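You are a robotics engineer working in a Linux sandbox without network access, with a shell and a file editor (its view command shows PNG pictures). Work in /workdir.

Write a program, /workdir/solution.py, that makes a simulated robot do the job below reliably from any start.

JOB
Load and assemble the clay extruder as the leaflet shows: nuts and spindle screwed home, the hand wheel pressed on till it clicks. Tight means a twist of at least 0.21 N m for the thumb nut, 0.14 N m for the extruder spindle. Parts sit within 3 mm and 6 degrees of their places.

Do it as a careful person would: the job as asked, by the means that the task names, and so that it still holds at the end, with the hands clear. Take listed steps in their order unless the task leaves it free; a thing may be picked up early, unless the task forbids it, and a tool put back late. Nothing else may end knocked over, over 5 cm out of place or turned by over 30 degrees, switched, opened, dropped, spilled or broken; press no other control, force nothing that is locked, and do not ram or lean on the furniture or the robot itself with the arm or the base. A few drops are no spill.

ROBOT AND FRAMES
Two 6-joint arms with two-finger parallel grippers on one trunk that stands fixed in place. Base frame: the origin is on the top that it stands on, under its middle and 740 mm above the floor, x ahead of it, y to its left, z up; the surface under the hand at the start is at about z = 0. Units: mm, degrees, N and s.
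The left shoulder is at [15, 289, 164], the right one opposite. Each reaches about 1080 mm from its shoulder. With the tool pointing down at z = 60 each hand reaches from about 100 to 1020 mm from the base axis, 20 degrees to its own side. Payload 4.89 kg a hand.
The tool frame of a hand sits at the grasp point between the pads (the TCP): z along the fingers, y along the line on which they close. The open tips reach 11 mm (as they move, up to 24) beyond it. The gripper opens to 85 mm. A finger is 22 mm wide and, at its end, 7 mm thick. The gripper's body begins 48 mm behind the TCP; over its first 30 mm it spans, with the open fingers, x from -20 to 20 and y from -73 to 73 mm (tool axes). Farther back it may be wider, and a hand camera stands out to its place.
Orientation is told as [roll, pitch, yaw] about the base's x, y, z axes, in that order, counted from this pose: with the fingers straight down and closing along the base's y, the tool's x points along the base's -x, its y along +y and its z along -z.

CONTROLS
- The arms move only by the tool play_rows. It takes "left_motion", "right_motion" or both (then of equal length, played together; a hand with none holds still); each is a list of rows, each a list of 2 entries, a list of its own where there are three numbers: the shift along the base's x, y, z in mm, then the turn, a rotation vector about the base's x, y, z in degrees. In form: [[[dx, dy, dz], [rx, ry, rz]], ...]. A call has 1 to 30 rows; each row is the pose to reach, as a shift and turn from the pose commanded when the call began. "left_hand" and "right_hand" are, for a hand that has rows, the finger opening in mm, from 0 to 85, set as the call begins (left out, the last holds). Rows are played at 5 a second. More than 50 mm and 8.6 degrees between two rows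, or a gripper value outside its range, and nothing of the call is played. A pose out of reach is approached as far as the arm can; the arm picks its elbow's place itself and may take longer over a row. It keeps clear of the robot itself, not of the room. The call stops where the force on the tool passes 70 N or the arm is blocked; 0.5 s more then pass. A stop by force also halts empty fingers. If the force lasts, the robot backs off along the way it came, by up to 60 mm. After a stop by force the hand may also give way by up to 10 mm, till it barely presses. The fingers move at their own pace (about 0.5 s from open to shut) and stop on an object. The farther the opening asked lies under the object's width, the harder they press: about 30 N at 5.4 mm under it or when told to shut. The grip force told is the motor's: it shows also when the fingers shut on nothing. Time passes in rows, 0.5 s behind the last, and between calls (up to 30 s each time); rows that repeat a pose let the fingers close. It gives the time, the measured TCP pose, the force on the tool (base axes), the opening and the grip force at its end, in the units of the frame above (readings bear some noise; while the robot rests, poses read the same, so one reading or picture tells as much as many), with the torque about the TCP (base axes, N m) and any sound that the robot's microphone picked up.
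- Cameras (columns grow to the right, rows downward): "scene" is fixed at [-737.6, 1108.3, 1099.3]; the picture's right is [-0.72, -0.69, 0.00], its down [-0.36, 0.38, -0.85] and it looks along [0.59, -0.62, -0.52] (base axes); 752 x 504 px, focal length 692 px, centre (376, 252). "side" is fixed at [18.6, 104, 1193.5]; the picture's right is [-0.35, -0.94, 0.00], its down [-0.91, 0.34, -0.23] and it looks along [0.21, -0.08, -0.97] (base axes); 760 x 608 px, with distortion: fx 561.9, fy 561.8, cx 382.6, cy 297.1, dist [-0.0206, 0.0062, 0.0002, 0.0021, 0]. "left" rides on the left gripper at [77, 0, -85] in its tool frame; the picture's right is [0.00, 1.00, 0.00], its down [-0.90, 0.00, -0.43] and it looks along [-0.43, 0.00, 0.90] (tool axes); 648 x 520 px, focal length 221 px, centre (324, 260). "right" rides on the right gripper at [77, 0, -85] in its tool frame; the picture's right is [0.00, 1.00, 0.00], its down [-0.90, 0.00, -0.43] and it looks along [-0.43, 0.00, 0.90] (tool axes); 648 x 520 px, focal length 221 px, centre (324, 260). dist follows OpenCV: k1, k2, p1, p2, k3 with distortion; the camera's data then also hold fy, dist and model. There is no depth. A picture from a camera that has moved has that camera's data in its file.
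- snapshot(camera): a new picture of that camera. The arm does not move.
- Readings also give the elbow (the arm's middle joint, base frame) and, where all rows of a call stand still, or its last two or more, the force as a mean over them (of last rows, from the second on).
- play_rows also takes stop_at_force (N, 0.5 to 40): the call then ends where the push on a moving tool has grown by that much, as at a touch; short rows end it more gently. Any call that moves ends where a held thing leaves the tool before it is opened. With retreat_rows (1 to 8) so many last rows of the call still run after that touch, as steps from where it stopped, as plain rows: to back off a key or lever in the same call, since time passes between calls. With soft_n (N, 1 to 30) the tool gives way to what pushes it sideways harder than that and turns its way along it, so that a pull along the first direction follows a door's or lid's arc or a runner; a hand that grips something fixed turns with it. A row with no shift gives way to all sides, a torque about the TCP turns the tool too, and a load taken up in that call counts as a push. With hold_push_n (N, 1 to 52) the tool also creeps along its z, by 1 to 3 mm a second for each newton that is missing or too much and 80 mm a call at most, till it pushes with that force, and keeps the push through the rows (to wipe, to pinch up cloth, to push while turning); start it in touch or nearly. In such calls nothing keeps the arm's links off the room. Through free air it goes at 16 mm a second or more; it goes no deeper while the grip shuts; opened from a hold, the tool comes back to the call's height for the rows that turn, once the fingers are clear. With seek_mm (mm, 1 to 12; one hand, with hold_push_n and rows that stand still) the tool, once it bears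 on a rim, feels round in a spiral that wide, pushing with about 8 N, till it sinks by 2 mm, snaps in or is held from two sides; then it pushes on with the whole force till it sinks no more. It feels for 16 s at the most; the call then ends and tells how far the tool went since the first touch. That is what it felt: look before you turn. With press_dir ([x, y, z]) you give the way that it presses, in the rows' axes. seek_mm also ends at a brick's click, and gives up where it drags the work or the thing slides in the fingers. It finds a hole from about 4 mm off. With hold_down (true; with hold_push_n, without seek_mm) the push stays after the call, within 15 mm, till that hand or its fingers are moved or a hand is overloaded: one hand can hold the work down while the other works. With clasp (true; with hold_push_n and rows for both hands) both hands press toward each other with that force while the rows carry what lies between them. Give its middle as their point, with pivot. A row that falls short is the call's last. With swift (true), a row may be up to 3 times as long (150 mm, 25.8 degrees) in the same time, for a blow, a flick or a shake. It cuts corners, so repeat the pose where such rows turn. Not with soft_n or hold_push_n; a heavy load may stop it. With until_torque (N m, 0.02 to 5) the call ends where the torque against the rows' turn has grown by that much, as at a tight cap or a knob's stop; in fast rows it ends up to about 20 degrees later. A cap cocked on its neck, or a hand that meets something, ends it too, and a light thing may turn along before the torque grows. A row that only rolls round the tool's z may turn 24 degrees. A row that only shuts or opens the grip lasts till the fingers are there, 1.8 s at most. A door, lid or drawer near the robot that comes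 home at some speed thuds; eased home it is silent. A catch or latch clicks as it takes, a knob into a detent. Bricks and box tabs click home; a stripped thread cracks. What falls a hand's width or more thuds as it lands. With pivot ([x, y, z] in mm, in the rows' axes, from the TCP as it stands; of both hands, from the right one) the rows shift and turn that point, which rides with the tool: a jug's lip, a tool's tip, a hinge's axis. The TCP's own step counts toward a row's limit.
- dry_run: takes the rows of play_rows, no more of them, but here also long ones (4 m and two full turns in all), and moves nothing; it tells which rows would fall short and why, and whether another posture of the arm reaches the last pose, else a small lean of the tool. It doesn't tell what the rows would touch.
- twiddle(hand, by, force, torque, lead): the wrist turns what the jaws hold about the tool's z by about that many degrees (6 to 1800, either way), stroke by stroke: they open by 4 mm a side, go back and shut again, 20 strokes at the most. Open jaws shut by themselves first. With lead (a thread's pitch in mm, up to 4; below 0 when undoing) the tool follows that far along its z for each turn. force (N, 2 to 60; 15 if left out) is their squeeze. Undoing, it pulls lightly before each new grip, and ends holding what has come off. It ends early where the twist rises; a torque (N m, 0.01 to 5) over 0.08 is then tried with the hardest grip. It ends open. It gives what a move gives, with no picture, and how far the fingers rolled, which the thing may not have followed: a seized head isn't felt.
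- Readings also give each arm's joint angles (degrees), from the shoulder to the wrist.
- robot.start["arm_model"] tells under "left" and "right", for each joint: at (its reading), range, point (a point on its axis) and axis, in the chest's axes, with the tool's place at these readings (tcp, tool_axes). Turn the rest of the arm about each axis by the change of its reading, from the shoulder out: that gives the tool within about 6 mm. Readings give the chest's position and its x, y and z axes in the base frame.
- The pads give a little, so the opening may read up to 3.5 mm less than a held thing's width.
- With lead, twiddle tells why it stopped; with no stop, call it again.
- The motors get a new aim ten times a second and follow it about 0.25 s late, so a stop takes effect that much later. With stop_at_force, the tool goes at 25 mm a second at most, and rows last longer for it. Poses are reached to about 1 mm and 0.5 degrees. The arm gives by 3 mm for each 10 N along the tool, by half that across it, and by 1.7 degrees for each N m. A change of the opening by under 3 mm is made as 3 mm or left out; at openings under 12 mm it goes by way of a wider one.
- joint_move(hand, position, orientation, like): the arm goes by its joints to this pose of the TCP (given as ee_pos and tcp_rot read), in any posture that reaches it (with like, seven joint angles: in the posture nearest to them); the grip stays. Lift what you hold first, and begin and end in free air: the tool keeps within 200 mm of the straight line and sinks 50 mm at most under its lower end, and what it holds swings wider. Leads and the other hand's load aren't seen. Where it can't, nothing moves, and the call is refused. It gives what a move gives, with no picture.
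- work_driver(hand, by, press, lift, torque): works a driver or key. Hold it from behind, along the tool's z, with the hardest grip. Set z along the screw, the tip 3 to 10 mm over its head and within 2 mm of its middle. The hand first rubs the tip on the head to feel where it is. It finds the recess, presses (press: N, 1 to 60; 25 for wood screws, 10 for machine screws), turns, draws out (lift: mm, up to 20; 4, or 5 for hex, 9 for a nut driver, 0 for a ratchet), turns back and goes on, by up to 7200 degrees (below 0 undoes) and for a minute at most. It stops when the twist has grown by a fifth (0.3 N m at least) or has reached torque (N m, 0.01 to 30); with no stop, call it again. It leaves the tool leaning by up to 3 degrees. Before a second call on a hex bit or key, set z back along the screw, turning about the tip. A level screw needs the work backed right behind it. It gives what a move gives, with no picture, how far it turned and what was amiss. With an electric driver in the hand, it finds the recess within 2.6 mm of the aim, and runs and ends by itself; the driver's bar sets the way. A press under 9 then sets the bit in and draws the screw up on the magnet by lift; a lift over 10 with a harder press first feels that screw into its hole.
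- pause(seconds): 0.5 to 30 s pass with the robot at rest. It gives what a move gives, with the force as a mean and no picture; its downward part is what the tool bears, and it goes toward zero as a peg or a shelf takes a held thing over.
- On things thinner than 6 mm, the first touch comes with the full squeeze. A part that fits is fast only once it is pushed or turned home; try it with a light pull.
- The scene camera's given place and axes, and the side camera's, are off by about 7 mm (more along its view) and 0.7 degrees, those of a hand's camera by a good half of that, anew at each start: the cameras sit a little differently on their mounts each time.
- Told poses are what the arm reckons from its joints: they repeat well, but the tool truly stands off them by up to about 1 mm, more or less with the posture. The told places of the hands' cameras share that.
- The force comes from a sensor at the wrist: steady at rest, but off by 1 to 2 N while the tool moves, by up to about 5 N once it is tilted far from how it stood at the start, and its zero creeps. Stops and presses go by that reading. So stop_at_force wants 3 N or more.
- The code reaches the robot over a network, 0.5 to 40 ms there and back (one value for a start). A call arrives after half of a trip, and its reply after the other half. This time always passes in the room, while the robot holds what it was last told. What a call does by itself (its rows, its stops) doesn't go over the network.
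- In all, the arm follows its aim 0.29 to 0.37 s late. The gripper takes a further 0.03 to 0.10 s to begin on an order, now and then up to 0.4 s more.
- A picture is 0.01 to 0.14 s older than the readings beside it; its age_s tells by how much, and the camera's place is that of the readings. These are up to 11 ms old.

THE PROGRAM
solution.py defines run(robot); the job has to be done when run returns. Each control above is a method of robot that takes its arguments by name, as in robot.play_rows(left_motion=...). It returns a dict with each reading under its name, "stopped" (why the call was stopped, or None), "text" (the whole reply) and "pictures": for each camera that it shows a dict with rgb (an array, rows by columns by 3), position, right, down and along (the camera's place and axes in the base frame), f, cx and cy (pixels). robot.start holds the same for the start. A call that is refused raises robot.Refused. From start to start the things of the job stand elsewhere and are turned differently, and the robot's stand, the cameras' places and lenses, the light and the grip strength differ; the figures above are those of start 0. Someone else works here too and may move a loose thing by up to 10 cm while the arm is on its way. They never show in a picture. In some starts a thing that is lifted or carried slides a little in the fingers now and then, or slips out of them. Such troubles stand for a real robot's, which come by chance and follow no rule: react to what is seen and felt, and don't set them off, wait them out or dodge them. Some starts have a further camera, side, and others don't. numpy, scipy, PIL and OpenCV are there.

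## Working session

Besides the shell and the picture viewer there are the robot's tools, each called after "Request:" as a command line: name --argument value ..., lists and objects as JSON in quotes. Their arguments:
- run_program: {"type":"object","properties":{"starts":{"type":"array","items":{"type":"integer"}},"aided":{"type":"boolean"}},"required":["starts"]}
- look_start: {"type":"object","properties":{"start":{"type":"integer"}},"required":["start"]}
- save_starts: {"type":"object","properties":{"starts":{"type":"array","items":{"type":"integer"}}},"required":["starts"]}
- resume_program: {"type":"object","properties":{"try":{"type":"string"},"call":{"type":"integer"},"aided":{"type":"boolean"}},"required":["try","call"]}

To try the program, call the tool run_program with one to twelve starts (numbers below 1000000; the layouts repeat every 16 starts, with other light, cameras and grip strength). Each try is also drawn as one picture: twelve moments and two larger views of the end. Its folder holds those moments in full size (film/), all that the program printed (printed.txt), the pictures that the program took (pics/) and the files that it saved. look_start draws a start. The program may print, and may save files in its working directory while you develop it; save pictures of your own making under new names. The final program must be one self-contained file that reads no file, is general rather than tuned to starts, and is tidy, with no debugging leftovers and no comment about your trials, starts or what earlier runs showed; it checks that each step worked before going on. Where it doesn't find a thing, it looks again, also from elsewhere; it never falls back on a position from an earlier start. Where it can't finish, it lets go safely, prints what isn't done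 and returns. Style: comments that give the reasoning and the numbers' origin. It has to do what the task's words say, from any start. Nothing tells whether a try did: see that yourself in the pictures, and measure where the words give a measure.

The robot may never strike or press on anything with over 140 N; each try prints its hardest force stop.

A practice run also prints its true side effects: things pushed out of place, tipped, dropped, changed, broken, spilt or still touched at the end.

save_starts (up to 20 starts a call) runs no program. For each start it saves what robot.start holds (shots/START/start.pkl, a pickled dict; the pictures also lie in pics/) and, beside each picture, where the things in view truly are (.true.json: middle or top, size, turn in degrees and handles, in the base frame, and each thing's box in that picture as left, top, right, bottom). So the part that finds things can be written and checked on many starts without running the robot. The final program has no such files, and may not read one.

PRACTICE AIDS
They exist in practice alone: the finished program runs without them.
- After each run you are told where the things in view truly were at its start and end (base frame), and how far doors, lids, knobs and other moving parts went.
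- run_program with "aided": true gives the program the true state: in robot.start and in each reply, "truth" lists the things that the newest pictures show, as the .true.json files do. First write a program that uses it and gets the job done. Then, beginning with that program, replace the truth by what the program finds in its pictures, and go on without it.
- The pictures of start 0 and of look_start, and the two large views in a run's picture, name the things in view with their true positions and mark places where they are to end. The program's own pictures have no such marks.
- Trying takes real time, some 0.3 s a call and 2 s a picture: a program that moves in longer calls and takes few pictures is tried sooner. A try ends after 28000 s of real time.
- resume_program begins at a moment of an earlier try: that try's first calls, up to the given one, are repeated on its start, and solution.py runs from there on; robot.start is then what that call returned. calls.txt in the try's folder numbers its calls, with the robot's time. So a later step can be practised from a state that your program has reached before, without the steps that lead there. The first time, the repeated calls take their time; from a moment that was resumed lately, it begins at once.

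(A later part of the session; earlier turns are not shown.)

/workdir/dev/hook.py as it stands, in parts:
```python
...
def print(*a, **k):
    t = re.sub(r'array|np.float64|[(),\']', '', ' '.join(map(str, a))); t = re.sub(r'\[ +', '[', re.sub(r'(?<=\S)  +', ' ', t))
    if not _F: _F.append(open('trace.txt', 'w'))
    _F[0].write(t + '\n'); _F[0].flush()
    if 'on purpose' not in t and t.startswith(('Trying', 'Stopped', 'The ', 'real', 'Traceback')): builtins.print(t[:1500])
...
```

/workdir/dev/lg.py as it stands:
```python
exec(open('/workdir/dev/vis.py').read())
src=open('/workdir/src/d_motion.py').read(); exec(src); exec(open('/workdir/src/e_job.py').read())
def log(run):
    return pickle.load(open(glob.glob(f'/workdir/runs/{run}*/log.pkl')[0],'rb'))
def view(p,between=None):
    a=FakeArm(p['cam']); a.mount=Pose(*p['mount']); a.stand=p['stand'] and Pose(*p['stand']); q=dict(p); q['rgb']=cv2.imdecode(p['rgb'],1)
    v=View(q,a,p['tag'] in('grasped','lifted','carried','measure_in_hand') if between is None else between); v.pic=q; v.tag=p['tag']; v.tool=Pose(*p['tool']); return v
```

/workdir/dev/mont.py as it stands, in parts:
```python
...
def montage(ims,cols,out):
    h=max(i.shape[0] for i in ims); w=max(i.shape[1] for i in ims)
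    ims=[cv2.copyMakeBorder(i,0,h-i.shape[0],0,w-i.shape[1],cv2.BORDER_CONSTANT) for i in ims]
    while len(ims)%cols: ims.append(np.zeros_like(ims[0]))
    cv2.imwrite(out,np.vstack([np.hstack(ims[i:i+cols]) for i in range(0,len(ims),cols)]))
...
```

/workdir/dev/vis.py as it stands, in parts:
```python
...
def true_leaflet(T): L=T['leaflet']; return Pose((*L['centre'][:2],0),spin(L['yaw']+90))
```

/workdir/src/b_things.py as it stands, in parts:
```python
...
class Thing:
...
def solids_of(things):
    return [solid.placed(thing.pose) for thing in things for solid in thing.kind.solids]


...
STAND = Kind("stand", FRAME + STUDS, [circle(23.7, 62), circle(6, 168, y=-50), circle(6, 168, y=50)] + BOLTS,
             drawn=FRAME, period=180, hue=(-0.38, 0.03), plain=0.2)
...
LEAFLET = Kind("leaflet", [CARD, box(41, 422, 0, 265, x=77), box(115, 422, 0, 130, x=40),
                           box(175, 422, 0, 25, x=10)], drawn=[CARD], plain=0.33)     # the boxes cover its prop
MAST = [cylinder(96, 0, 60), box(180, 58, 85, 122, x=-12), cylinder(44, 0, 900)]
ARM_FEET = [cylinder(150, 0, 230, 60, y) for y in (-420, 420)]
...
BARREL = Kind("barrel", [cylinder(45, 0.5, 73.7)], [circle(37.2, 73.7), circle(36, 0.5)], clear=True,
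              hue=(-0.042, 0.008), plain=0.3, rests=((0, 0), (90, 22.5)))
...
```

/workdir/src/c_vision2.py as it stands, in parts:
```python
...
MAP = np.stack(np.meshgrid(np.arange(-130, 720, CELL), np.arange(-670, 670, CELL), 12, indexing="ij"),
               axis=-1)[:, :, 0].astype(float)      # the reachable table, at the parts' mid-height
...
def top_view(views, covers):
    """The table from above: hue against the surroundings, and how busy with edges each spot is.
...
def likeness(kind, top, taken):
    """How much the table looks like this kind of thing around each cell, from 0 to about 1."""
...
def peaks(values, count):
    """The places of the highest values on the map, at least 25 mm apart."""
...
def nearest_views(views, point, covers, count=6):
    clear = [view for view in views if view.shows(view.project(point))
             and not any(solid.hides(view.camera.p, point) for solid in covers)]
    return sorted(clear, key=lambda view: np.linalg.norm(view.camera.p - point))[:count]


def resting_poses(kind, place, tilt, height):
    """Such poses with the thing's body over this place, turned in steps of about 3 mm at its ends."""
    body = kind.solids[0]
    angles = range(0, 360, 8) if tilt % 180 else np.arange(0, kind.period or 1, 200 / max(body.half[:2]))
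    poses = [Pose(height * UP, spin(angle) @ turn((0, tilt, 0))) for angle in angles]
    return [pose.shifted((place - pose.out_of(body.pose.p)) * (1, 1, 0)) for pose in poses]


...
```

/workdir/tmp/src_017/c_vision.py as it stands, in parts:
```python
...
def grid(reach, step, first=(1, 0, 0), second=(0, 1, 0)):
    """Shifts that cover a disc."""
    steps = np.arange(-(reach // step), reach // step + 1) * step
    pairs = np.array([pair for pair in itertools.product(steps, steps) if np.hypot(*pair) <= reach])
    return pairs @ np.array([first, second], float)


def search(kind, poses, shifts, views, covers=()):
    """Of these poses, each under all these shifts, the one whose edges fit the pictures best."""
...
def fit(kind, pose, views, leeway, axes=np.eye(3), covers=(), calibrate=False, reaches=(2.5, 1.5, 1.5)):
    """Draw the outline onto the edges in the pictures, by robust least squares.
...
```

```bash
cd /workdir && cat > dev/t_bar.py <<'E'
exec(open('/workdir/dev/lg.py').read())
def setup(run,lo,hi,tags=('survey','circle_stand')):
    L=log(run); last={p['cam']:p for p in L}
    P=[p for p in L if lo<p['n']<=hi and p['tag'] in tags]
    V=[]
    for p in P:
        q=dict(p); q['mount']=last[p['cam']]['mount']; q['stand']=last[p['cam']]['stand']; V.append(view(q))
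    T={t['name']:t for p in L if p['n']<=hi for t in p['truth'] or []}
    cov=MAST+ARM_FEET+solids_of([Thing(STAND,V[-1].arm.stand),Thing(LEAFLET,true_leaflet(T))])
    return V,T,cov
if __name__=='__main__':
  ims=[]
  for run,lo,hi in (('021_start44',0,115),('021_start46',252,313)):
    V,T,cov=setup(run,lo,hi); top=top_view(V,cov); c=np.array([*T['extruder barrel']['centre'][:2],12.]); print(len(V),c)
    lk=likeness(BARREL,top,cov); print([(p[:2],round(float(lk[np.linalg.norm(MAP-p,axis=-1)<1][0]),2)) for p in peaks(lk,9)], lk[np.linalg.norm(MAP-c,axis=-1)<20].max())
    near=nearest_views(V,c,cov)
    for rest in BARREL.rests:
        p=search(BARREL,resting_poses(BARREL,c,*rest),grid(26,2),near,cov); p,q=fit(BARREL,p,near,(3,3,0,0,0,5),covers=cov,reaches=(3,2,1.5)); print(rest,p.p,q,len(near))
    ims+=[cv2.resize(np.clip(np.dstack([128+top[...,1]*900,top[...,2]*4000,128+top[...,0]*900]),0,255).astype(np.uint8)[::-1,::-1],None,fx=1.6,fy=1.6), cv2.resize(np.dstack([np.clip(lk*400,0,255).astype(np.uint8)]*3)[::-1,::-1],None,fx=1.6,fy=1.6)]
  montage(ims,2,'tmp/a.png')
E
python dev/t_bar.py; grep -B6 -A2 "was blocked" runs/021_start42/trace.txt | cut -c1-140 | head -24
```

```text
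24 [308. 321.  12.]
[(array([ 98., -10.]), 0.49), (array([ 86., -34.]), 0.38), (array([89., 14.]), 0.38), (array([-97.,  47.]), 0.38), (array([-130.,  -73.]), 0.37), (array([ 356., -202.]), 0.37), (array([296., 212.]), 0.36), (array([ 275., -307.]), 0.32), (array([212., 365.]), 0.32)] 0.15464517
(0, 0) [308.52 319.58   0.  ] 0.4897862408266458 6
(90, 22.5) [252.88 314.59  22.5 ] 0.18106688982515795 6
12 [449. 219.  12.]
[(array([-121.,  188.]), 0.65), (array([-103., -256.]), 0.49), (array([-88., 182.]), 0.45), (array([-130.,  164.]), 0.43), (array([-85., 209.]), 0.33), (array([-115., -439.]), 0.33), (array([-109.,  437.]), 0.32), (array([-103.,  161.]), 0.29), (array([ 437., -304.]), 0.29)] 0.10094348
(0, 0) [452.77 238.89   0.  ] 0.16391433368783975 6
(90, 22.5) [465.1  185.87  22.5 ] 0.36491485261411505 6
1167 r thumb sought [-2.2 0. -10.6] F [0.6 1.1 1.0] [[-2.3 -0.2 -17.7]]
1177 r thumb carried lean 0 op 27.5 18.5 err [-2.6 -0.3 -2.3] tilt 180 0
Trying again: the thumb nut doesnt find its way in.
1181 r thumb trouble
1181 r thumb inspected None [0.4 -50.2 158. ] 0
1234 STOCK thumb nut True [[207. -294.3 5.5] 180] true {}
   stop 1245 the arm was blocked hand on something outside; the commanded pose is now the measured one
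Trying again: the right hand was stopped on its way: stopped in row 9 right hand: the arm was blocked hand on something outside; the command
1245 r thumb trouble
1245 r thumb inspected None None
1297 STOCK thumb nut True [[207.1 -294.7 5.5] 180] true {}
   stop 1308 the arm was blocked hand on something outside; the commanded pose is now the measured one
Trying again: the right hand was stopped on its way: stopped in row 9 right hand: the arm was blocked hand on something outside; the command
1308 r thumb trouble
1308 r thumb inspected None None
```

View /workdir/tmp/a.png

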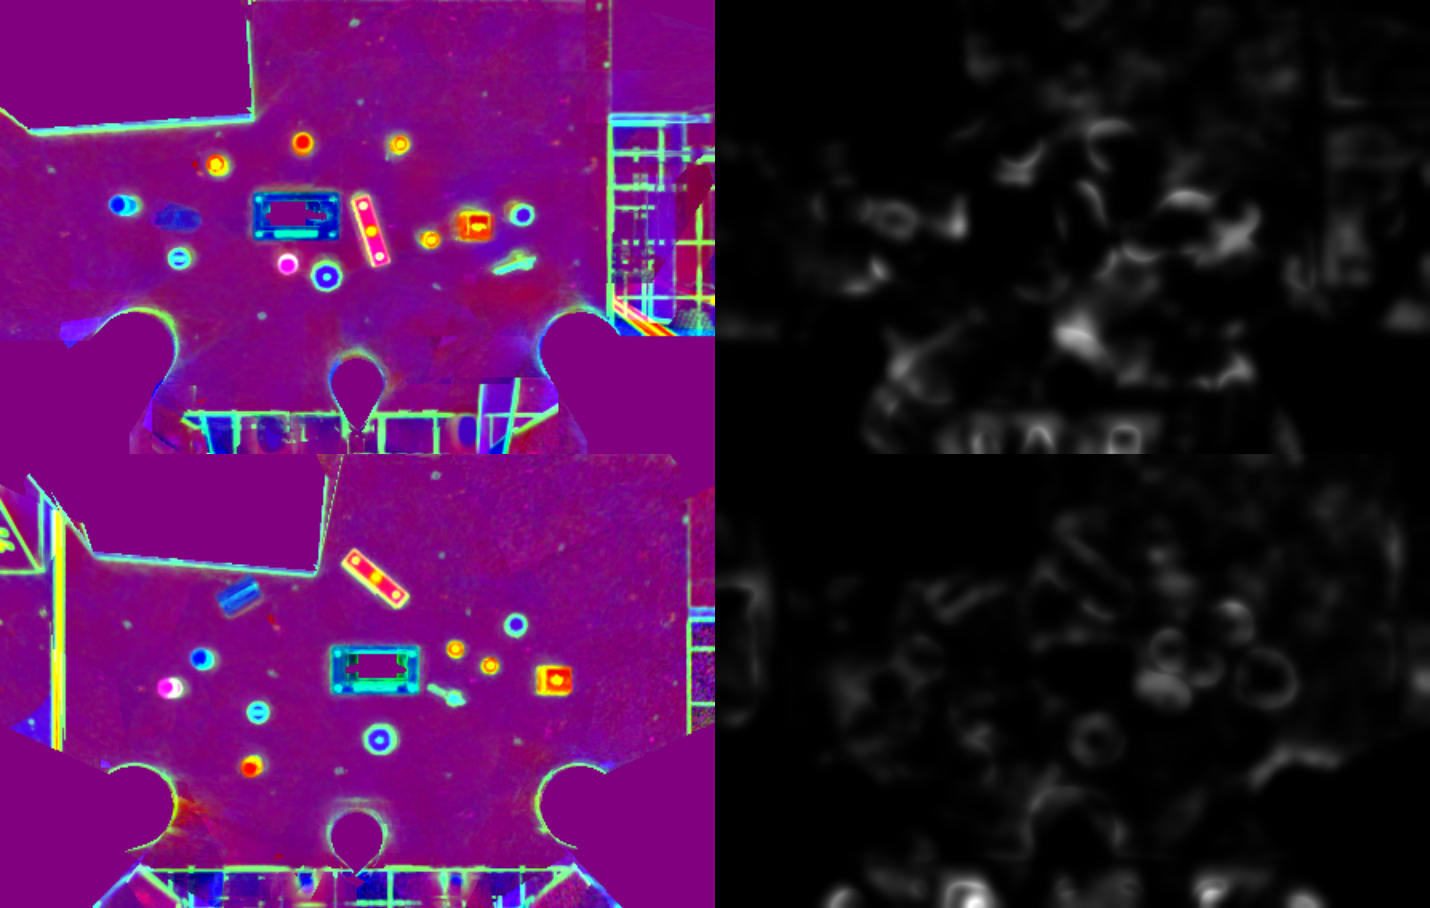

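```bash
cd /workdir; ls; wc -l src/*.py dev/*.py; cat build.sh; ls runs | tail -30
```

```text
build.sh
dev
pics
runs
shots
solution.py
src
start0
tmp
   179 src/a_geometry.py
    84 src/b_things.py
   148 src/c_vision.py
   130 src/c_vision2.py
   234 src/d_motion.py
   533 src/e_job.py
    28 dev/ba0.py
    81 dev/ba1.py
    59 dev/collect.py
     6 dev/data.py
    24 dev/drop.py
     5 dev/ed.py
    76 dev/ex.py
    70 dev/hook.py
     7 dev/lg.py
    20 dev/mont.py
    19 dev/rect.py
    16 dev/stats.py
    33 dev/t_app.py
    20 dev/t_bar.py
    10 dev/t_cal.py
    24 dev/t_dims.py
    34 dev/t_dims2.py
    20 dev/t_find.py
    16 dev/t_hover.py
    14 dev/t_hue.py
    17 dev/t_in.py
    12 dev/t_in2.py
    16 dev/t_in3.py
    20 dev/t_insp.py
    10 dev/t_leaf0.py
    11 dev/t_leaf1.py
    10 dev/t_leaf2.py
    15 dev/t_lik.py
     7 dev/t_look.py
     8 dev/t_mast.py
    33 dev/t_plan.py
    14 dev/t_plan2.py
     4 dev/t_plan3.py
    17 dev/t_rest.py
     9 dev/t_rest2.py
    31 dev/t_spin.py
     9 dev/t_wheel.py
    25 dev/vis.py
  2158 total
#!/bin/bash
cd /workdir; cat src/a_geometry.py src/b_things.py src/c_vision.py src/c_vision2.py src/d_motion.py src/e_job.py > solution.py
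[ "$1" = dev ] && cat dev/hook.py >> solution.py
python -c "import ast;ast.parse(open('/workdir/solution.py').read())" && wc -l solution.py
015_start31
016_start18
017_start16
017_start17
017_start19
017_start27
017_start29
017_start31
018_start17
019_start32
019_start33
019_start34
019_start35
019_start36
019_start37
019_start38
019_start39
019_start40
019_start41
019_start43
019_start47
020_start37
021_start42
021_start44
021_start45
021_start46
021_start47
021_start48
021_start49
021_start50
```

```bash
cd /workdir; cat src/a_geometry.py src/b_things.py
```

```text
"""Load and assemble the clay extruder in the leaflet's order.

The hand cameras survey the table and are calibrated on the bolted-down stand. Each part is then
looked at closely, picked up, measured in the fingers, lowered by feel and checked in its seat.
Units are mm, degrees, N and N m. Sizes were measured in calibrated hand-camera pictures unless a
comment says otherwise.
"""
import itertools
from dataclasses import dataclass

import cv2
import numpy as np
from scipy.spatial.transform import Rotation

# ---------------------------------------------------------------------------------------------
# Geometry
# ---------------------------------------------------------------------------------------------

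UP = np.array([0.0, 0.0, 1.0])
DOWN = np.diag([-1.0, 1.0, -1.0])       # the tool's axes at roll, pitch and yaw 0


class Failure(Exception):
    """A step didn't work; the text says why."""


class NoWay(Failure):
    """The arm found no way to a pose, and didn't move."""


class Lost(Failure):
    """A part wasn't found, however often it was looked for."""


def turn(vector):
    return Rotation.from_rotvec(vector, degrees=True).as_matrix()


def spin(angle):
    return turn(angle * UP)


def unit(vectors):
    return vectors / np.linalg.norm(vectors, axis=-1, keepdims=True)


def turn_between(a, b):
    """The angle between two orientations."""
    return np.degrees(np.arccos(np.clip((np.sum(a * b) - 1) / 2, -1, 1)))


def ring(radius, z, count):
    angles = np.arange(count) * 2 * np.pi / count
    return np.stack([radius * np.cos(angles), radius * np.sin(angles), np.full(count, z)], axis=1)


def segment(start, end):
    """A straight edge. An edge is an array of dashes: pairs of points close behind one another."""
    count = int(np.clip(np.linalg.norm(np.subtract(end, start)) / 3, 2, 30))
    points = np.linspace(start, end, count + 2)[1:-1]
    return np.stack([points, points + 0.1 * unit(np.subtract(end, start))], axis=1)


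def circle(diameter, z, x=0, y=0, lobes=0, wave=0):
    """A round edge, whose radius may rise and fall by wave so many times."""
    count = int(np.clip(diameter * 1.2, 14, 64))
    angles = np.arange(count)[:, None] * 2 * np.pi / count + (0, 0.01)
    radii = diameter / 2 + wave * np.cos(lobes * angles)
    return np.stack([x + radii * np.cos(angles), y + radii * np.sin(angles), 0 * angles + z], axis=-1)


def polygon(corners):
    return np.concatenate([segment(a, b) for a, b in zip(corners, np.roll(corners, 1, axis=0))])


class Pose:
    """A frame: origin p, and axes in the columns of R."""

    def __init__(self, p=(0, 0, 0), R=np.eye(3)):
        self.p, self.R = np.array(p, float), R

    def __matmul__(self, other):
        return Pose(self.out_of(other.p), self.R @ other.R)

    def inverse(self):
        return Pose(-self.p @ self.R, self.R.T)

    def out_of(self, points):
        return points @ self.R.T + self.p

    def into(self, points):
        return (points - self.p) @ self.R

    def shifted(self, shift):
        return Pose(self.p + shift, self.R)

    def raised(self, height):
        return self.shifted(height * UP)

    def nudged(self, step, axes=np.eye(3)):
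        """Shifted by step[:3] and turned about its origin by step[3:], both along these axes."""
        return Pose(self.p + axes @ step[:3], turn(axes @ step[3:]) @ self.R)

    def backed(self, distance):
        return self.shifted(-distance * self.axis)

    @property
    def axis(self):
        return self.R[:, 2]

    @property
    def tilt(self):
        """The angle of the z axis from upright: 180 if it points down."""
        return np.degrees(np.arccos(np.clip(self.R[2, 2], -1, 1)))

    @property
    def lean(self):
        """The angle between the z axis and the plumb line, whichever end is up."""
        return min(self.tilt, 180 - self.tilt)


@dataclass
class Solid:
    """A box, or a cylinder along z, by its middle and half sizes."""
    pose: Pose
    half: tuple
    round: bool

    def placed(self, pose):
        return Solid(pose @ self.pose, self.half, self.round)

    def distance(self, points):
        """From the surface to each point; below zero inside."""
        local = np.abs(self.pose.into(points))
        if self.round:
            local[..., 0] = np.hypot(local[..., 0], local[..., 1])
            local[..., 1] = -np.inf
        over = local - self.half
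        return np.linalg.norm(np.maximum(over, 0), axis=-1) + np.minimum(over.max(axis=-1), 0)

    def hides(self, eye, points):
        """Which points it hides from the eye. It counts 0.3 mm thinner, to leave its own edges."""
        start = self.pose.into(eye)
        ray = self.pose.into(points) - start + 1e-9
        half = np.array(self.half) - 0.3
        middle, spread = -start / ray, np.abs(half / ray)
        if self.round:
            flat = np.sum(ray[..., :2] ** 2, axis=-1)
            nearest = -(ray[..., :2] @ start[:2]) / flat
            chord = nearest ** 2 - (start[:2] @ start[:2] - half[0] ** 2) / flat
            middle[..., :2] = nearest[..., None]
            spread[..., :2] = np.sqrt(np.maximum(chord, 0))[..., None]
        enter, leave = (middle - spread).max(axis=-1), (middle + spread).min(axis=-1)
        return np.maximum(enter, 0) < np.minimum(leave, 1)

    def edges(self, eye):
        """Its edges, with a cylinder's two contour lines as the eye sees them."""
        a, b, c = self.half
        if self.round:
            lines = [circle(2 * a, z) for z in (-c, c)]
            x, y, _ = self.pose.into(eye)
            for angle in np.arctan2(y, x) + np.array([-1, 1]) * np.arccos(a / max(a, np.hypot(x, y))):
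                lines.append(segment(*[(a * np.cos(angle), a * np.sin(angle), z) for z in (-c, c)]))
        else:
            corners = list(itertools.product((-a, a), (-b, b), (-c, c)))
            lines = [segment(p, q) for p, q in itertools.combinations(corners, 2)
                     if np.count_nonzero(np.subtract(p, q)) == 1]
        return self.pose.out_of(np.concatenate(lines))


def box(length, width, bottom, top, x=0, y=0):
    half = (length / 2, width / 2, (top - bottom) / 2)
    return Solid(Pose((x, y, (bottom + top) / 2)), half, False)


def cylinder(diameter, bottom, top, x=0, y=0):
    half = (diameter / 2, diameter / 2, (top - bottom) / 2)
    return Solid(Pose((x, y, (bottom + top) / 2)), half, True)


# ---------------------------------------------------------------------------------------------
# The things on the table. Each has its origin under its middle and z up, as it stands in use.
# ---------------------------------------------------------------------------------------------

@dataclass(eq=False)
class Kind:
    name: str
    solids: list
    marks: tuple = ()       # edges besides those of the solids: holes and inlays
    drawn: tuple = None     # the solids whose edges show, if not all
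    clear: bool = False     # hides none of its edges
    period: float = 0       # it looks the same after this turn about z; 0 if after any turn
    hue: tuple = (0, 0)     # log(red / green) and log(blue / green), less those of the table
    plain: float = 0.4      # it counts as seen if this share of its outline shows
    rests: tuple = ((0, 0),)    # (tilt, height of the origin): as it is laid out, then as it may fall

    def rest_like(self, pose):
        return min(self.rests, key=lambda rest: abs(rest[0] - pose.tilt))

    def hull(self, pose):
        """Points all round the thing, if it has this pose."""
        return pose.out_of(np.concatenate([solid.edges(UP)[::4, 0] for solid in self.solids]))

    def outline(self, eye):
        """The edges that an eye at this place, in the thing's own frame, can see."""
        drawn = self.solids if self.drawn is None else self.drawn
        dashes = np.concatenate([solid.edges(eye) for solid in drawn] + list(self.marks))
        # A mark may lie in a shallow recess, so the last 6 mm of its line of sight don't count.
        points, first_mark = dashes[:, 0].copy(), len(dashes) - sum(map(len, self.marks))
        points[first_mark:] += 6 * unit(eye - points[first_mark:])
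        hidden = [solid.hides(eye, points) for solid in self.solids]
        return dashes if self.clear else dashes[~np.any(hidden, axis=0)]


@dataclass(eq=False)
class Thing:
    kind: Kind
    pose: Pose


def solids_of(things):
    return [solid.placed(thing.pose) for thing in things for solid in thing.kind.solids]


STAR = ring(1, 0, 10) * np.tile([[9.6], [4.8]], (5, 1)) + 12 * UP
SLOT = [(-9.5, -2, 12), (9.5, -2, 12), (9.5, 2, 12), (-9.5, 2, 12)]
FRAME = [box(87.5, 157.5, 0, 8), box(59.8, 131.4, 54, 65.8),
         cylinder(15, 8, 140.2, y=-50), cylinder(15, 8, 140.2, y=50)]
STUDS = [cylinder(8, 140, 168, y=y) for y in (-50, 50)]
BOLTS = [circle(8, 8.5, x, y) for x in (-33, 33) for y in (-69, 69)]
STAND = Kind("stand", FRAME + STUDS, [circle(23.7, 62), circle(6, 168, y=-50), circle(6, 168, y=50)] + BOLTS,
             drawn=FRAME, period=180, hue=(-0.38, 0.03), plain=0.2)
CARD = Solid(Pose((-20.5, 0, 132.5), turn((0, 29.5, 0))), (0.5, 211, 152), False)     # faces -x
LEAFLET = Kind("leaflet", [CARD, box(41, 422, 0, 265, x=77), box(115, 422, 0, 130, x=40),
                           box(175, 422, 0, 25, x=10)], drawn=[CARD], plain=0.33)     # the boxes cover its prop

MAST = [cylinder(96, 0, 60), box(180, 58, 85, 122, x=-12), cylinder(44, 0, 900)]
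ARM_FEET = [cylinder(150, 0, 230, 60, y) for y in (-420, 420)]

# Rounded edges make the outlines up to 1 mm smaller than the things.
BRASS = (0.18, -0.76)
DIE = Kind("star die", [cylinder(34, 0.6, 12)], [polygon(STAR)], period=72, hue=BRASS,
           rests=((0, 0), (90, 17.4)))
BARREL = Kind("barrel", [cylinder(45, 0.5, 73.7)], [circle(37.2, 73.7), circle(36, 0.5)], clear=True,
              hue=(-0.042, 0.008), plain=0.3, rests=((0, 0), (90, 22.5)))
PINK = Kind("pink billet", [cylinder(32, 1.2, 21.6)], hue=(0.61, 0.5), rests=((0, 0), (90, 16.5)))
YELLOW = Kind("yellow billet", PINK.solids, hue=(0.18, -0.91), rests=PINK.rests)
PISTON = Kind("piston", [cylinder(34.4, 1.5, 18.5)], hue=(-0.055, 0.12), rests=((0, 0), (90, 17.4)))
YOKE = Kind("yoke", [box(131.7, 29.5, 0, 9.8)], period=180, hue=(0.5, 0),
            marks=[circle(22, 10), circle(10, 10), circle(8.7, 10, x=-50), circle(8.7, 10, x=50)])
NUT = Kind("thumb nut", [cylinder(28, 5.5, 15.5), cylinder(16, 0, 5.5)], [circle(8.6, 15.5), circle(8.6, 0)],
           hue=BRASS, rests=((0, 0), (90, 14), (180, 16)))
SPINDLE = Kind("spindle", [cylinder(26, -8.5, 8.5), cylinder(8, -51.5, -8.5), cylinder(8, 8.5, 20.5)],
               plain=0.2, rests=((80, 14),))        # its origin is the middle of its head
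WHEEL = Kind("hand wheel", [cylinder(47, 6.5, 19.5), cylinder(21, 0, 6.5)], drawn=(), period=45,
             marks=[circle(49, z, lobes=8, wave=0.8) for z in (7, 19.5)] + [circle(8, 20), circle(8, 0)],
             hue=(-0.046, 0.15), plain=0.35, rests=((0, 0), (90, 24.5), (180, 20)))
BLUE = Kind("blue billet", PINK.solids, hue=(-0.31, 0.62))
RIBBON = Kind("ribbon die", [cylinder(34, 0.6, 12)], [polygon(SLOT)], period=180, hue=(-0.087, 0.18))
REST = Kind("spindle rest", [box(50, 50, 0, 24)], [circle(11, 24)], period=90, hue=(0.155, -0.19))

# The most distinct things are sought first, so that they can't be taken for the fainter ones.
LOOSE = [PINK, BLUE, YOKE, REST, RIBBON, DIE, YELLOW, NUT, NUT, WHEEL, PISTON, BARREL, SPINDLE]
```

```bash
cd /workdir; cat src/c_vision.py src/c_vision2.py
```

```text
# ---------------------------------------------------------------------------------------------
# Fitting shapes to pictures
# ---------------------------------------------------------------------------------------------

FINGER_ROW = 278    # the fingers cover the picture from here down, at any opening
FAINT_EDGE = 0.012  # relative contrast per pixel; grain stays below it, the clear barrel above


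def sample(image, pixels):
    flat = pixels.reshape(-1, pixels.shape[-2], 2).astype(np.float32)
    values = cv2.remap(image, flat, None, cv2.INTER_LINEAR, borderMode=cv2.BORDER_REPLICATE)
    return values.reshape(pixels.shape[:-1] + image.shape[2:])


class View:
    """A hand camera's picture. The arm holds the camera's measured offset from its told place."""

    def __init__(self, picture, arm, between_fingers=False):
        self.arm, self.last_row = arm, 400 if between_fingers else FINGER_ROW
        axes = np.stack([picture[key] for key in ("right", "down", "along")], axis=1)
        self.told = Pose(picture["position"], Rotation.from_matrix(axes).as_matrix())
        self.focal = np.array([picture["f"], picture.get("fy", picture["f"])])
        self.centre = np.array([picture["cx"], picture["cy"]]) - 0.5    # in array indices
        self.distortion = picture.get("dist")
        image = cv2.GaussianBlur(picture["rgb"][:self.last_row + 8].astype(np.float32), (0, 0), 0.7) + 4
        self.image = image / np.median(image[:FINGER_ROW], axis=(0, 1))     # the table turns grey
        # Colour counts for more than brightness, since shadows make edges of brightness only.
        mixed = self.image @ np.array([[1, 1, 1], [4, -4, 0], [0, -4, 4]], np.float32).T / 3
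        light = cv2.GaussianBlur(mixed[..., 0], (0, 0), 6)[..., None] + 0.2
        self.slopes = [cv2.Scharr(mixed, -1, *way, scale=1 / 32) / light for way in ((1, 0), (0, 1))]

    @property
    def camera(self):
        return self.told @ self.arm.mount

    def project(self, points, camera=None):
        local = (camera or self.camera).into(points)
        flat = local[..., :2] / np.maximum(local[..., 2:], 1e-3)
        if self.distortion is not None:
            k1, k2, p1, p2, k3 = self.distortion
            flat = np.clip(flat, -2, 2)
            r2 = np.sum(flat ** 2, axis=-1, keepdims=True)
            flat = (flat * (1 + r2 * (k1 + r2 * (k2 + r2 * k3)) + 2 * (flat @ (p2, p1))[..., None])
                    + r2 * (p2, p1))
        return flat * self.focal + self.centre

    def shows(self, pixels):
        return np.all((pixels > 3) & (pixels < (self.image.shape[1] - 4, self.last_row)), axis=-1)

    def trace(self, kind, pose, covers=()):
        """The visible edge points in the thing's frame, their pixels, and the normals there."""
        dashes = kind.outline(pose.into(self.camera.p))
        for solid in covers:
            dashes = dashes[~solid.hides(self.camera.p, pose.out_of(dashes[:, 0]))]
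        pixels = self.project(pose.out_of(dashes))
        normals = unit((pixels[:, 1] - pixels[:, 0])[:, ::-1] * (1, -1) + 1e-12)
        return dashes[:, 0], pixels[:, 0], normals

    def contrast(self, pixels, normals):
        """How fast the colour changes across an edge, and along it."""
        dx, dy = (sample(slope, pixels) for slope in self.slopes)
        nx, ny = normals[..., :1].astype(np.float32), normals[..., 1:].astype(np.float32)
        return np.linalg.norm(dx * nx + dy * ny, axis=-1), np.linalg.norm(dy * nx - dx * ny, axis=-1)

    def nearest_edges(self, pixels, normals, reach):
        """How far off along each normal a strong edge lies, and how surely it is one (0 to 1)."""
        steps = np.linspace(-reach - 0.5, reach + 0.5, 17)
        normals = normals[:, None]
        across, along = self.contrast(pixels[:, None] + steps[:, None] * normals, normals)
        peaks = (across[:, 1:-1] >= across[:, :-2]) & (across[:, 1:-1] > across[:, 2:])
        best = np.argmax(peaks * across[:, 1:-1] / (1 + (2 * steps[1:-1] / reach) ** 2), axis=1) + 1
        each = np.arange(len(best))
        before, peak, after = (across[each, best + shift] for shift in (-1, 0, 1))
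        vertex = np.clip(0.5 * (before - after) / np.minimum(before - 2 * peak + after, -1e-6), -1, 1)
        sure = peaks.any(axis=1) * np.maximum(edgeness(peak, along[each, best]), 0)
        return steps[best] + vertex * (steps[1] - steps[0]), sure


def edgeness(across, along):
    """Near 1 on a clear edge that runs the right way, about 0 on grain and bare table."""
    return (across ** 2 - along ** 2) / (across ** 2 + along ** 2 + FAINT_EDGE ** 2)


def grid(reach, step, first=(1, 0, 0), second=(0, 1, 0)):
    """Shifts that cover a disc."""
    steps = np.arange(-(reach // step), reach // step + 1) * step
    pairs = np.array([pair for pair in itertools.product(steps, steps) if np.hypot(*pair) <= reach])
    return pairs @ np.array([first, second], float)


def search(kind, poses, shifts, views, covers=()):
    """Of these poses, each under all these shifts, the one whose edges fit the pictures best."""
    scores = np.zeros((len(poses), len(shifts)))
    for view, (row, pose) in itertools.product(views, enumerate(poses)):
        points, _, normals = view.trace(kind, pose, covers)
        if len(points):
            thin = slice(None, None, len(points) // 130 + 1)
            pixels = view.project(pose.out_of(points[thin]) + shifts[:, None])
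            across, along = view.contrast(pixels, normals[thin])
            strength = edgeness(across, along) * np.minimum(across / FAINT_EDGE + 2, 12) ** 0.5
            scores[row] += np.mean(strength * view.shows(pixels), axis=1)
    row, column = np.unravel_index(np.argmax(scores), scores.shape)
    return poses[row].shifted(shifts[column])


def fit(kind, pose, views, leeway, axes=np.eye(3), covers=(), calibrate=False, reaches=(2.5, 1.5, 1.5)):
    """Draw the outline onto the edges in the pictures, by robust least squares.

    leeway tells how far the pose may be off: three shifts and three turns along axes, 0 where it
    is known. With calibrate, the camera's mount is fitted too. Returns the pose, and the share
    of the outline that lies on edges.
    """
    arm = views[0].arm
    mount_leeway = (3, 3, 7, 0.3, 0.3, 0.3) if calibrate else (0,) * 6      # as the task gives it
    basis = np.array([row for row in np.diag([*leeway, *mount_leeway]) if row.any()], float).reshape(-1, 12)
    start, mount, x, quality = pose, arm.mount, np.zeros(len(basis)), 0.0

    def state(x):
        step = x @ basis
        return start.nudged(step[:6], axes), mount.nudged(step[6:])

    for reach in reaches:
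        nearby = [state(x + 1e-3 * row) for row in np.eye(len(x))]
        misses, weights, slopes = [], [], []
        for view in views:
            points, pixels, normals = view.trace(kind, pose, covers)
            points, pixels, normals = (a[view.shows(pixels)] for a in (points, pixels, normals))
            if len(points):
                miss, sure = view.nearest_edges(pixels, normals, reach)
                moved = [view.project(p.out_of(points), view.told @ m if calibrate else None)
                         for p, m in nearby]
                slopes.append(np.sum((np.reshape(moved, (len(x), *pixels.shape)) - pixels) * normals, -1))
                misses.append(miss)
                weights.append(sure)
        if not misses:
            return pose, 0.0
        miss, sure, slope = np.concatenate(misses), np.concatenate(weights), np.hstack(slopes) * 1e3
        step = np.zeros(len(x))
        for _ in range(5):
            weight = sure / (1 + ((miss - step @ slope) / (0.3 * reach)) ** 2)
            # Neighbouring points err alike, so each counts as if it were good to one pixel.
            step = np.linalg.solve(slope * weight @ slope.T + np.eye(len(x)), slope * weight @ miss - x)
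        x = x + step
        quality = np.mean(sure / (1 + ((miss - step @ slope) / 0.7) ** 4))
        pose, arm.mount = state(x)
    return pose, quality


# ---------------------------------------------------------------------------------------------
# Finding things
# ---------------------------------------------------------------------------------------------

CELL = 3
MAP = np.stack(np.meshgrid(np.arange(-130, 720, CELL), np.arange(-670, 670, CELL), 12, indexing="ij"),
               axis=-1)[:, :, 0].astype(float)      # the reachable table, at the parts' mid-height


def hue_of(colour):
    return np.log(colour[..., [0, 2]] / colour[..., 1:2])


def top_view(views, covers):
    """The table from above: hue against the surroundings, and how busy with edges each spot is.

    The median over the views removes glints, the arms and their shadows.
    """
    layers = []
    for view in views:
        eye, pixels = view.camera.p, view.project(MAP)
        seen = view.shows(pixels) & (np.linalg.norm(MAP - eye, axis=-1) < 1.75 * eye[2])
        for solid in covers:
            seen[seen] = ~solid.hides(eye, MAP[seen])
        busy = cv2.GaussianBlur(np.hypot(*view.slopes)[..., 0], (0, 0), 1.5)
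        layer = np.dstack([hue_of(sample(view.image, pixels)), sample(busy, pixels)])
        layers.append(np.where(seen[..., None], layer, np.inf))
    layers = np.sort(layers, axis=0)
    count = np.isfinite(layers).sum(axis=0, keepdims=True)
    median = np.nan_to_num(np.take_along_axis(layers, count // 2, axis=0)[0], posinf=0)
    coarse = np.clip(median * 400 + 128, 0, 255).astype(np.uint8)
    return (median - (cv2.medianBlur(coarse, 61) - 128.0) / 400) * (count[0] > 0)


def blurred(values, sigma):
    return cv2.GaussianBlur(values.astype(np.float32), (0, 0), sigma / CELL)


def likeness(kind, top, taken):
    """How much the table looks like this kind of thing around each cell, from 0 to about 1."""
    free = np.all([solid.distance(MAP) > 8 for solid in taken], axis=0)
    busy = np.clip(top[..., 2] / 0.04, 0, 1) * free
    # The table's edges and the floor's joints make nets far larger than any part.
    _, labels, sizes, _ = cv2.connectedComponentsWithStats(np.uint8(busy > 0.4))
    clutter = (sizes[:, 2:4].max(axis=1) > 260 / CELL)[labels] & (labels > 0)
    free = free * np.clip(1 - 6 * blurred(clutter, 15), 0.2, 1)
    if kind is SPINDLE:     # it mirrors the table's hue, but its flutes and thread are busy
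        return blurred(busy * free, 10)
    size = np.linalg.norm(kind.hue)
    share = top[..., :2] @ kind.hue / size ** 2
    stray = np.linalg.norm(top[..., :2] - np.minimum(share, 2)[..., None] * kind.hue, axis=-1)
    alike = np.clip(share / 0.7, 0, 1) * np.exp(-(stray / (0.3 * size + 0.02)) ** 2) * free
    return blurred(alike, max(kind.solids[0].half[:2]) / 2) * np.minimum(1, 8 * blurred(busy, 15))


def peaks(values, count):
    """The places of the highest values on the map, at least 25 mm apart."""
    values = values.copy()
    for _ in range(count):
        place = MAP[np.unravel_index(np.argmax(values), values.shape)]
        if values.max() < 0.1:
            return
        yield place
        values[np.linalg.norm(MAP - place, axis=-1) < 25] = 0


def nearest_views(views, point, covers, count=6):
    clear = [view for view in views if view.shows(view.project(point))
             and not any(solid.hides(view.camera.p, point) for solid in covers)]
    return sorted(clear, key=lambda view: np.linalg.norm(view.camera.p - point))[:count]


def resting_poses(kind, place, tilt, height):
    """Such poses with the thing's body over this place, turned in steps of about 3 mm at its ends."""
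    body = kind.solids[0]
    angles = range(0, 360, 8) if tilt % 180 else np.arange(0, kind.period or 1, 200 / max(body.half[:2]))
    poses = [Pose(height * UP, spin(angle) @ turn((0, tilt, 0))) for angle in angles]
    return [pose.shifted((place - pose.out_of(body.pose.p)) * (1, 1, 0)) for pose in poses]


def find(kind, top, views, covers, others, fallen=False):
    """The pose of the best match for this kind on the free table, or None if none is plain."""
    best, best_quality = None, kind.plain
    reach, step = (26, 2) if kind in (YOKE, STAND, SPINDLE, BARREL) else (12, 1.5)
    for place in peaks(likeness(kind, top, covers + others), 2 if kind in (YOKE, STAND) else 7):
        near = nearest_views(views, place, covers)
        if len(near) < 2:
            continue
        for rest in kind.rests if fallen else kind.rests[:1]:
            pose = search(kind, resting_poses(kind, place, *rest), grid(reach, step), near, covers)
            pose, quality = fit(kind, pose, near, (3, 3, 0, 0, 0, 5), covers=covers, reaches=(3, 2, 1.5))
            if quality > best_quality:
                best, best_quality = pose, quality
        if best_quality > kind.plain + 0.2:     # more than a thing of any other shape gets
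            break
    return best


def find_leaflet(views):
    """The leaflet's pose, or None. Its card lies where every view shows print, and faces the robot."""
    face = CARD.pose.out_of(np.array(list(itertools.product([0], range(-195, 196, 30), range(-140, 101, 48)))))
    places = MAP[150::5, 70:-70:5].reshape(-1, 1, 3) * (1, 1, 0)    # beyond the stand
    angles = range(-40, 41, 8)
    points = np.concatenate([places + face @ spin(angle).T for angle in angles])
    least = np.full(points.shape[:2], np.inf)
    for view in views:
        printed = cv2.blur(np.float32(np.hypot(*view.slopes)[..., 0] > 0.02), (25, 25))
        pixels = view.project(points)
        least = np.fmin(least, np.where(view.shows(pixels), np.minimum(sample(printed, pixels), 0.2), np.inf))
    row, column = divmod(np.argmax(np.nan_to_num(least, posinf=0.08).sum(axis=1)), len(places))
    poses = [Pose(places[column, 0], spin(angles[row] + change)) for change in range(-8, 9)]
    pose = search(LEAFLET, poses, grid(40, 2.5), views)
    pose, quality = fit(LEAFLET, pose, views, (5, 5, 0, 0, 0, 1), reaches=(4, 2.5, 1.5))
    return pose if quality > LEAFLET.plain else None


def calibrate(stand, views):
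    """Fit one camera's mount and the stand's pose together; returns the quality of the fit."""
    arm, fits = views[0].arm, []
    # The outline can catch on a neighbouring edge, so a poor fit is begun again from other offsets.
    for offset in np.vstack([np.zeros(3), np.diag([4, 4, 9]), -np.diag([4, 4, 9])]):
        arm.mount = Pose(offset)
        pose, quality = fit(STAND, stand, views, (10, 10, 0, 0, 0, 5), calibrate=True,
                            reaches=(8, 6, 4, 3, 2, 1.5, 1.5, 1.5))
        fits.append((quality, pose, arm.mount))
        if quality > 0.6:
            break
    quality, arm.stand, arm.mount = max(fits, key=lambda entry: entry[0])
    return quality
```

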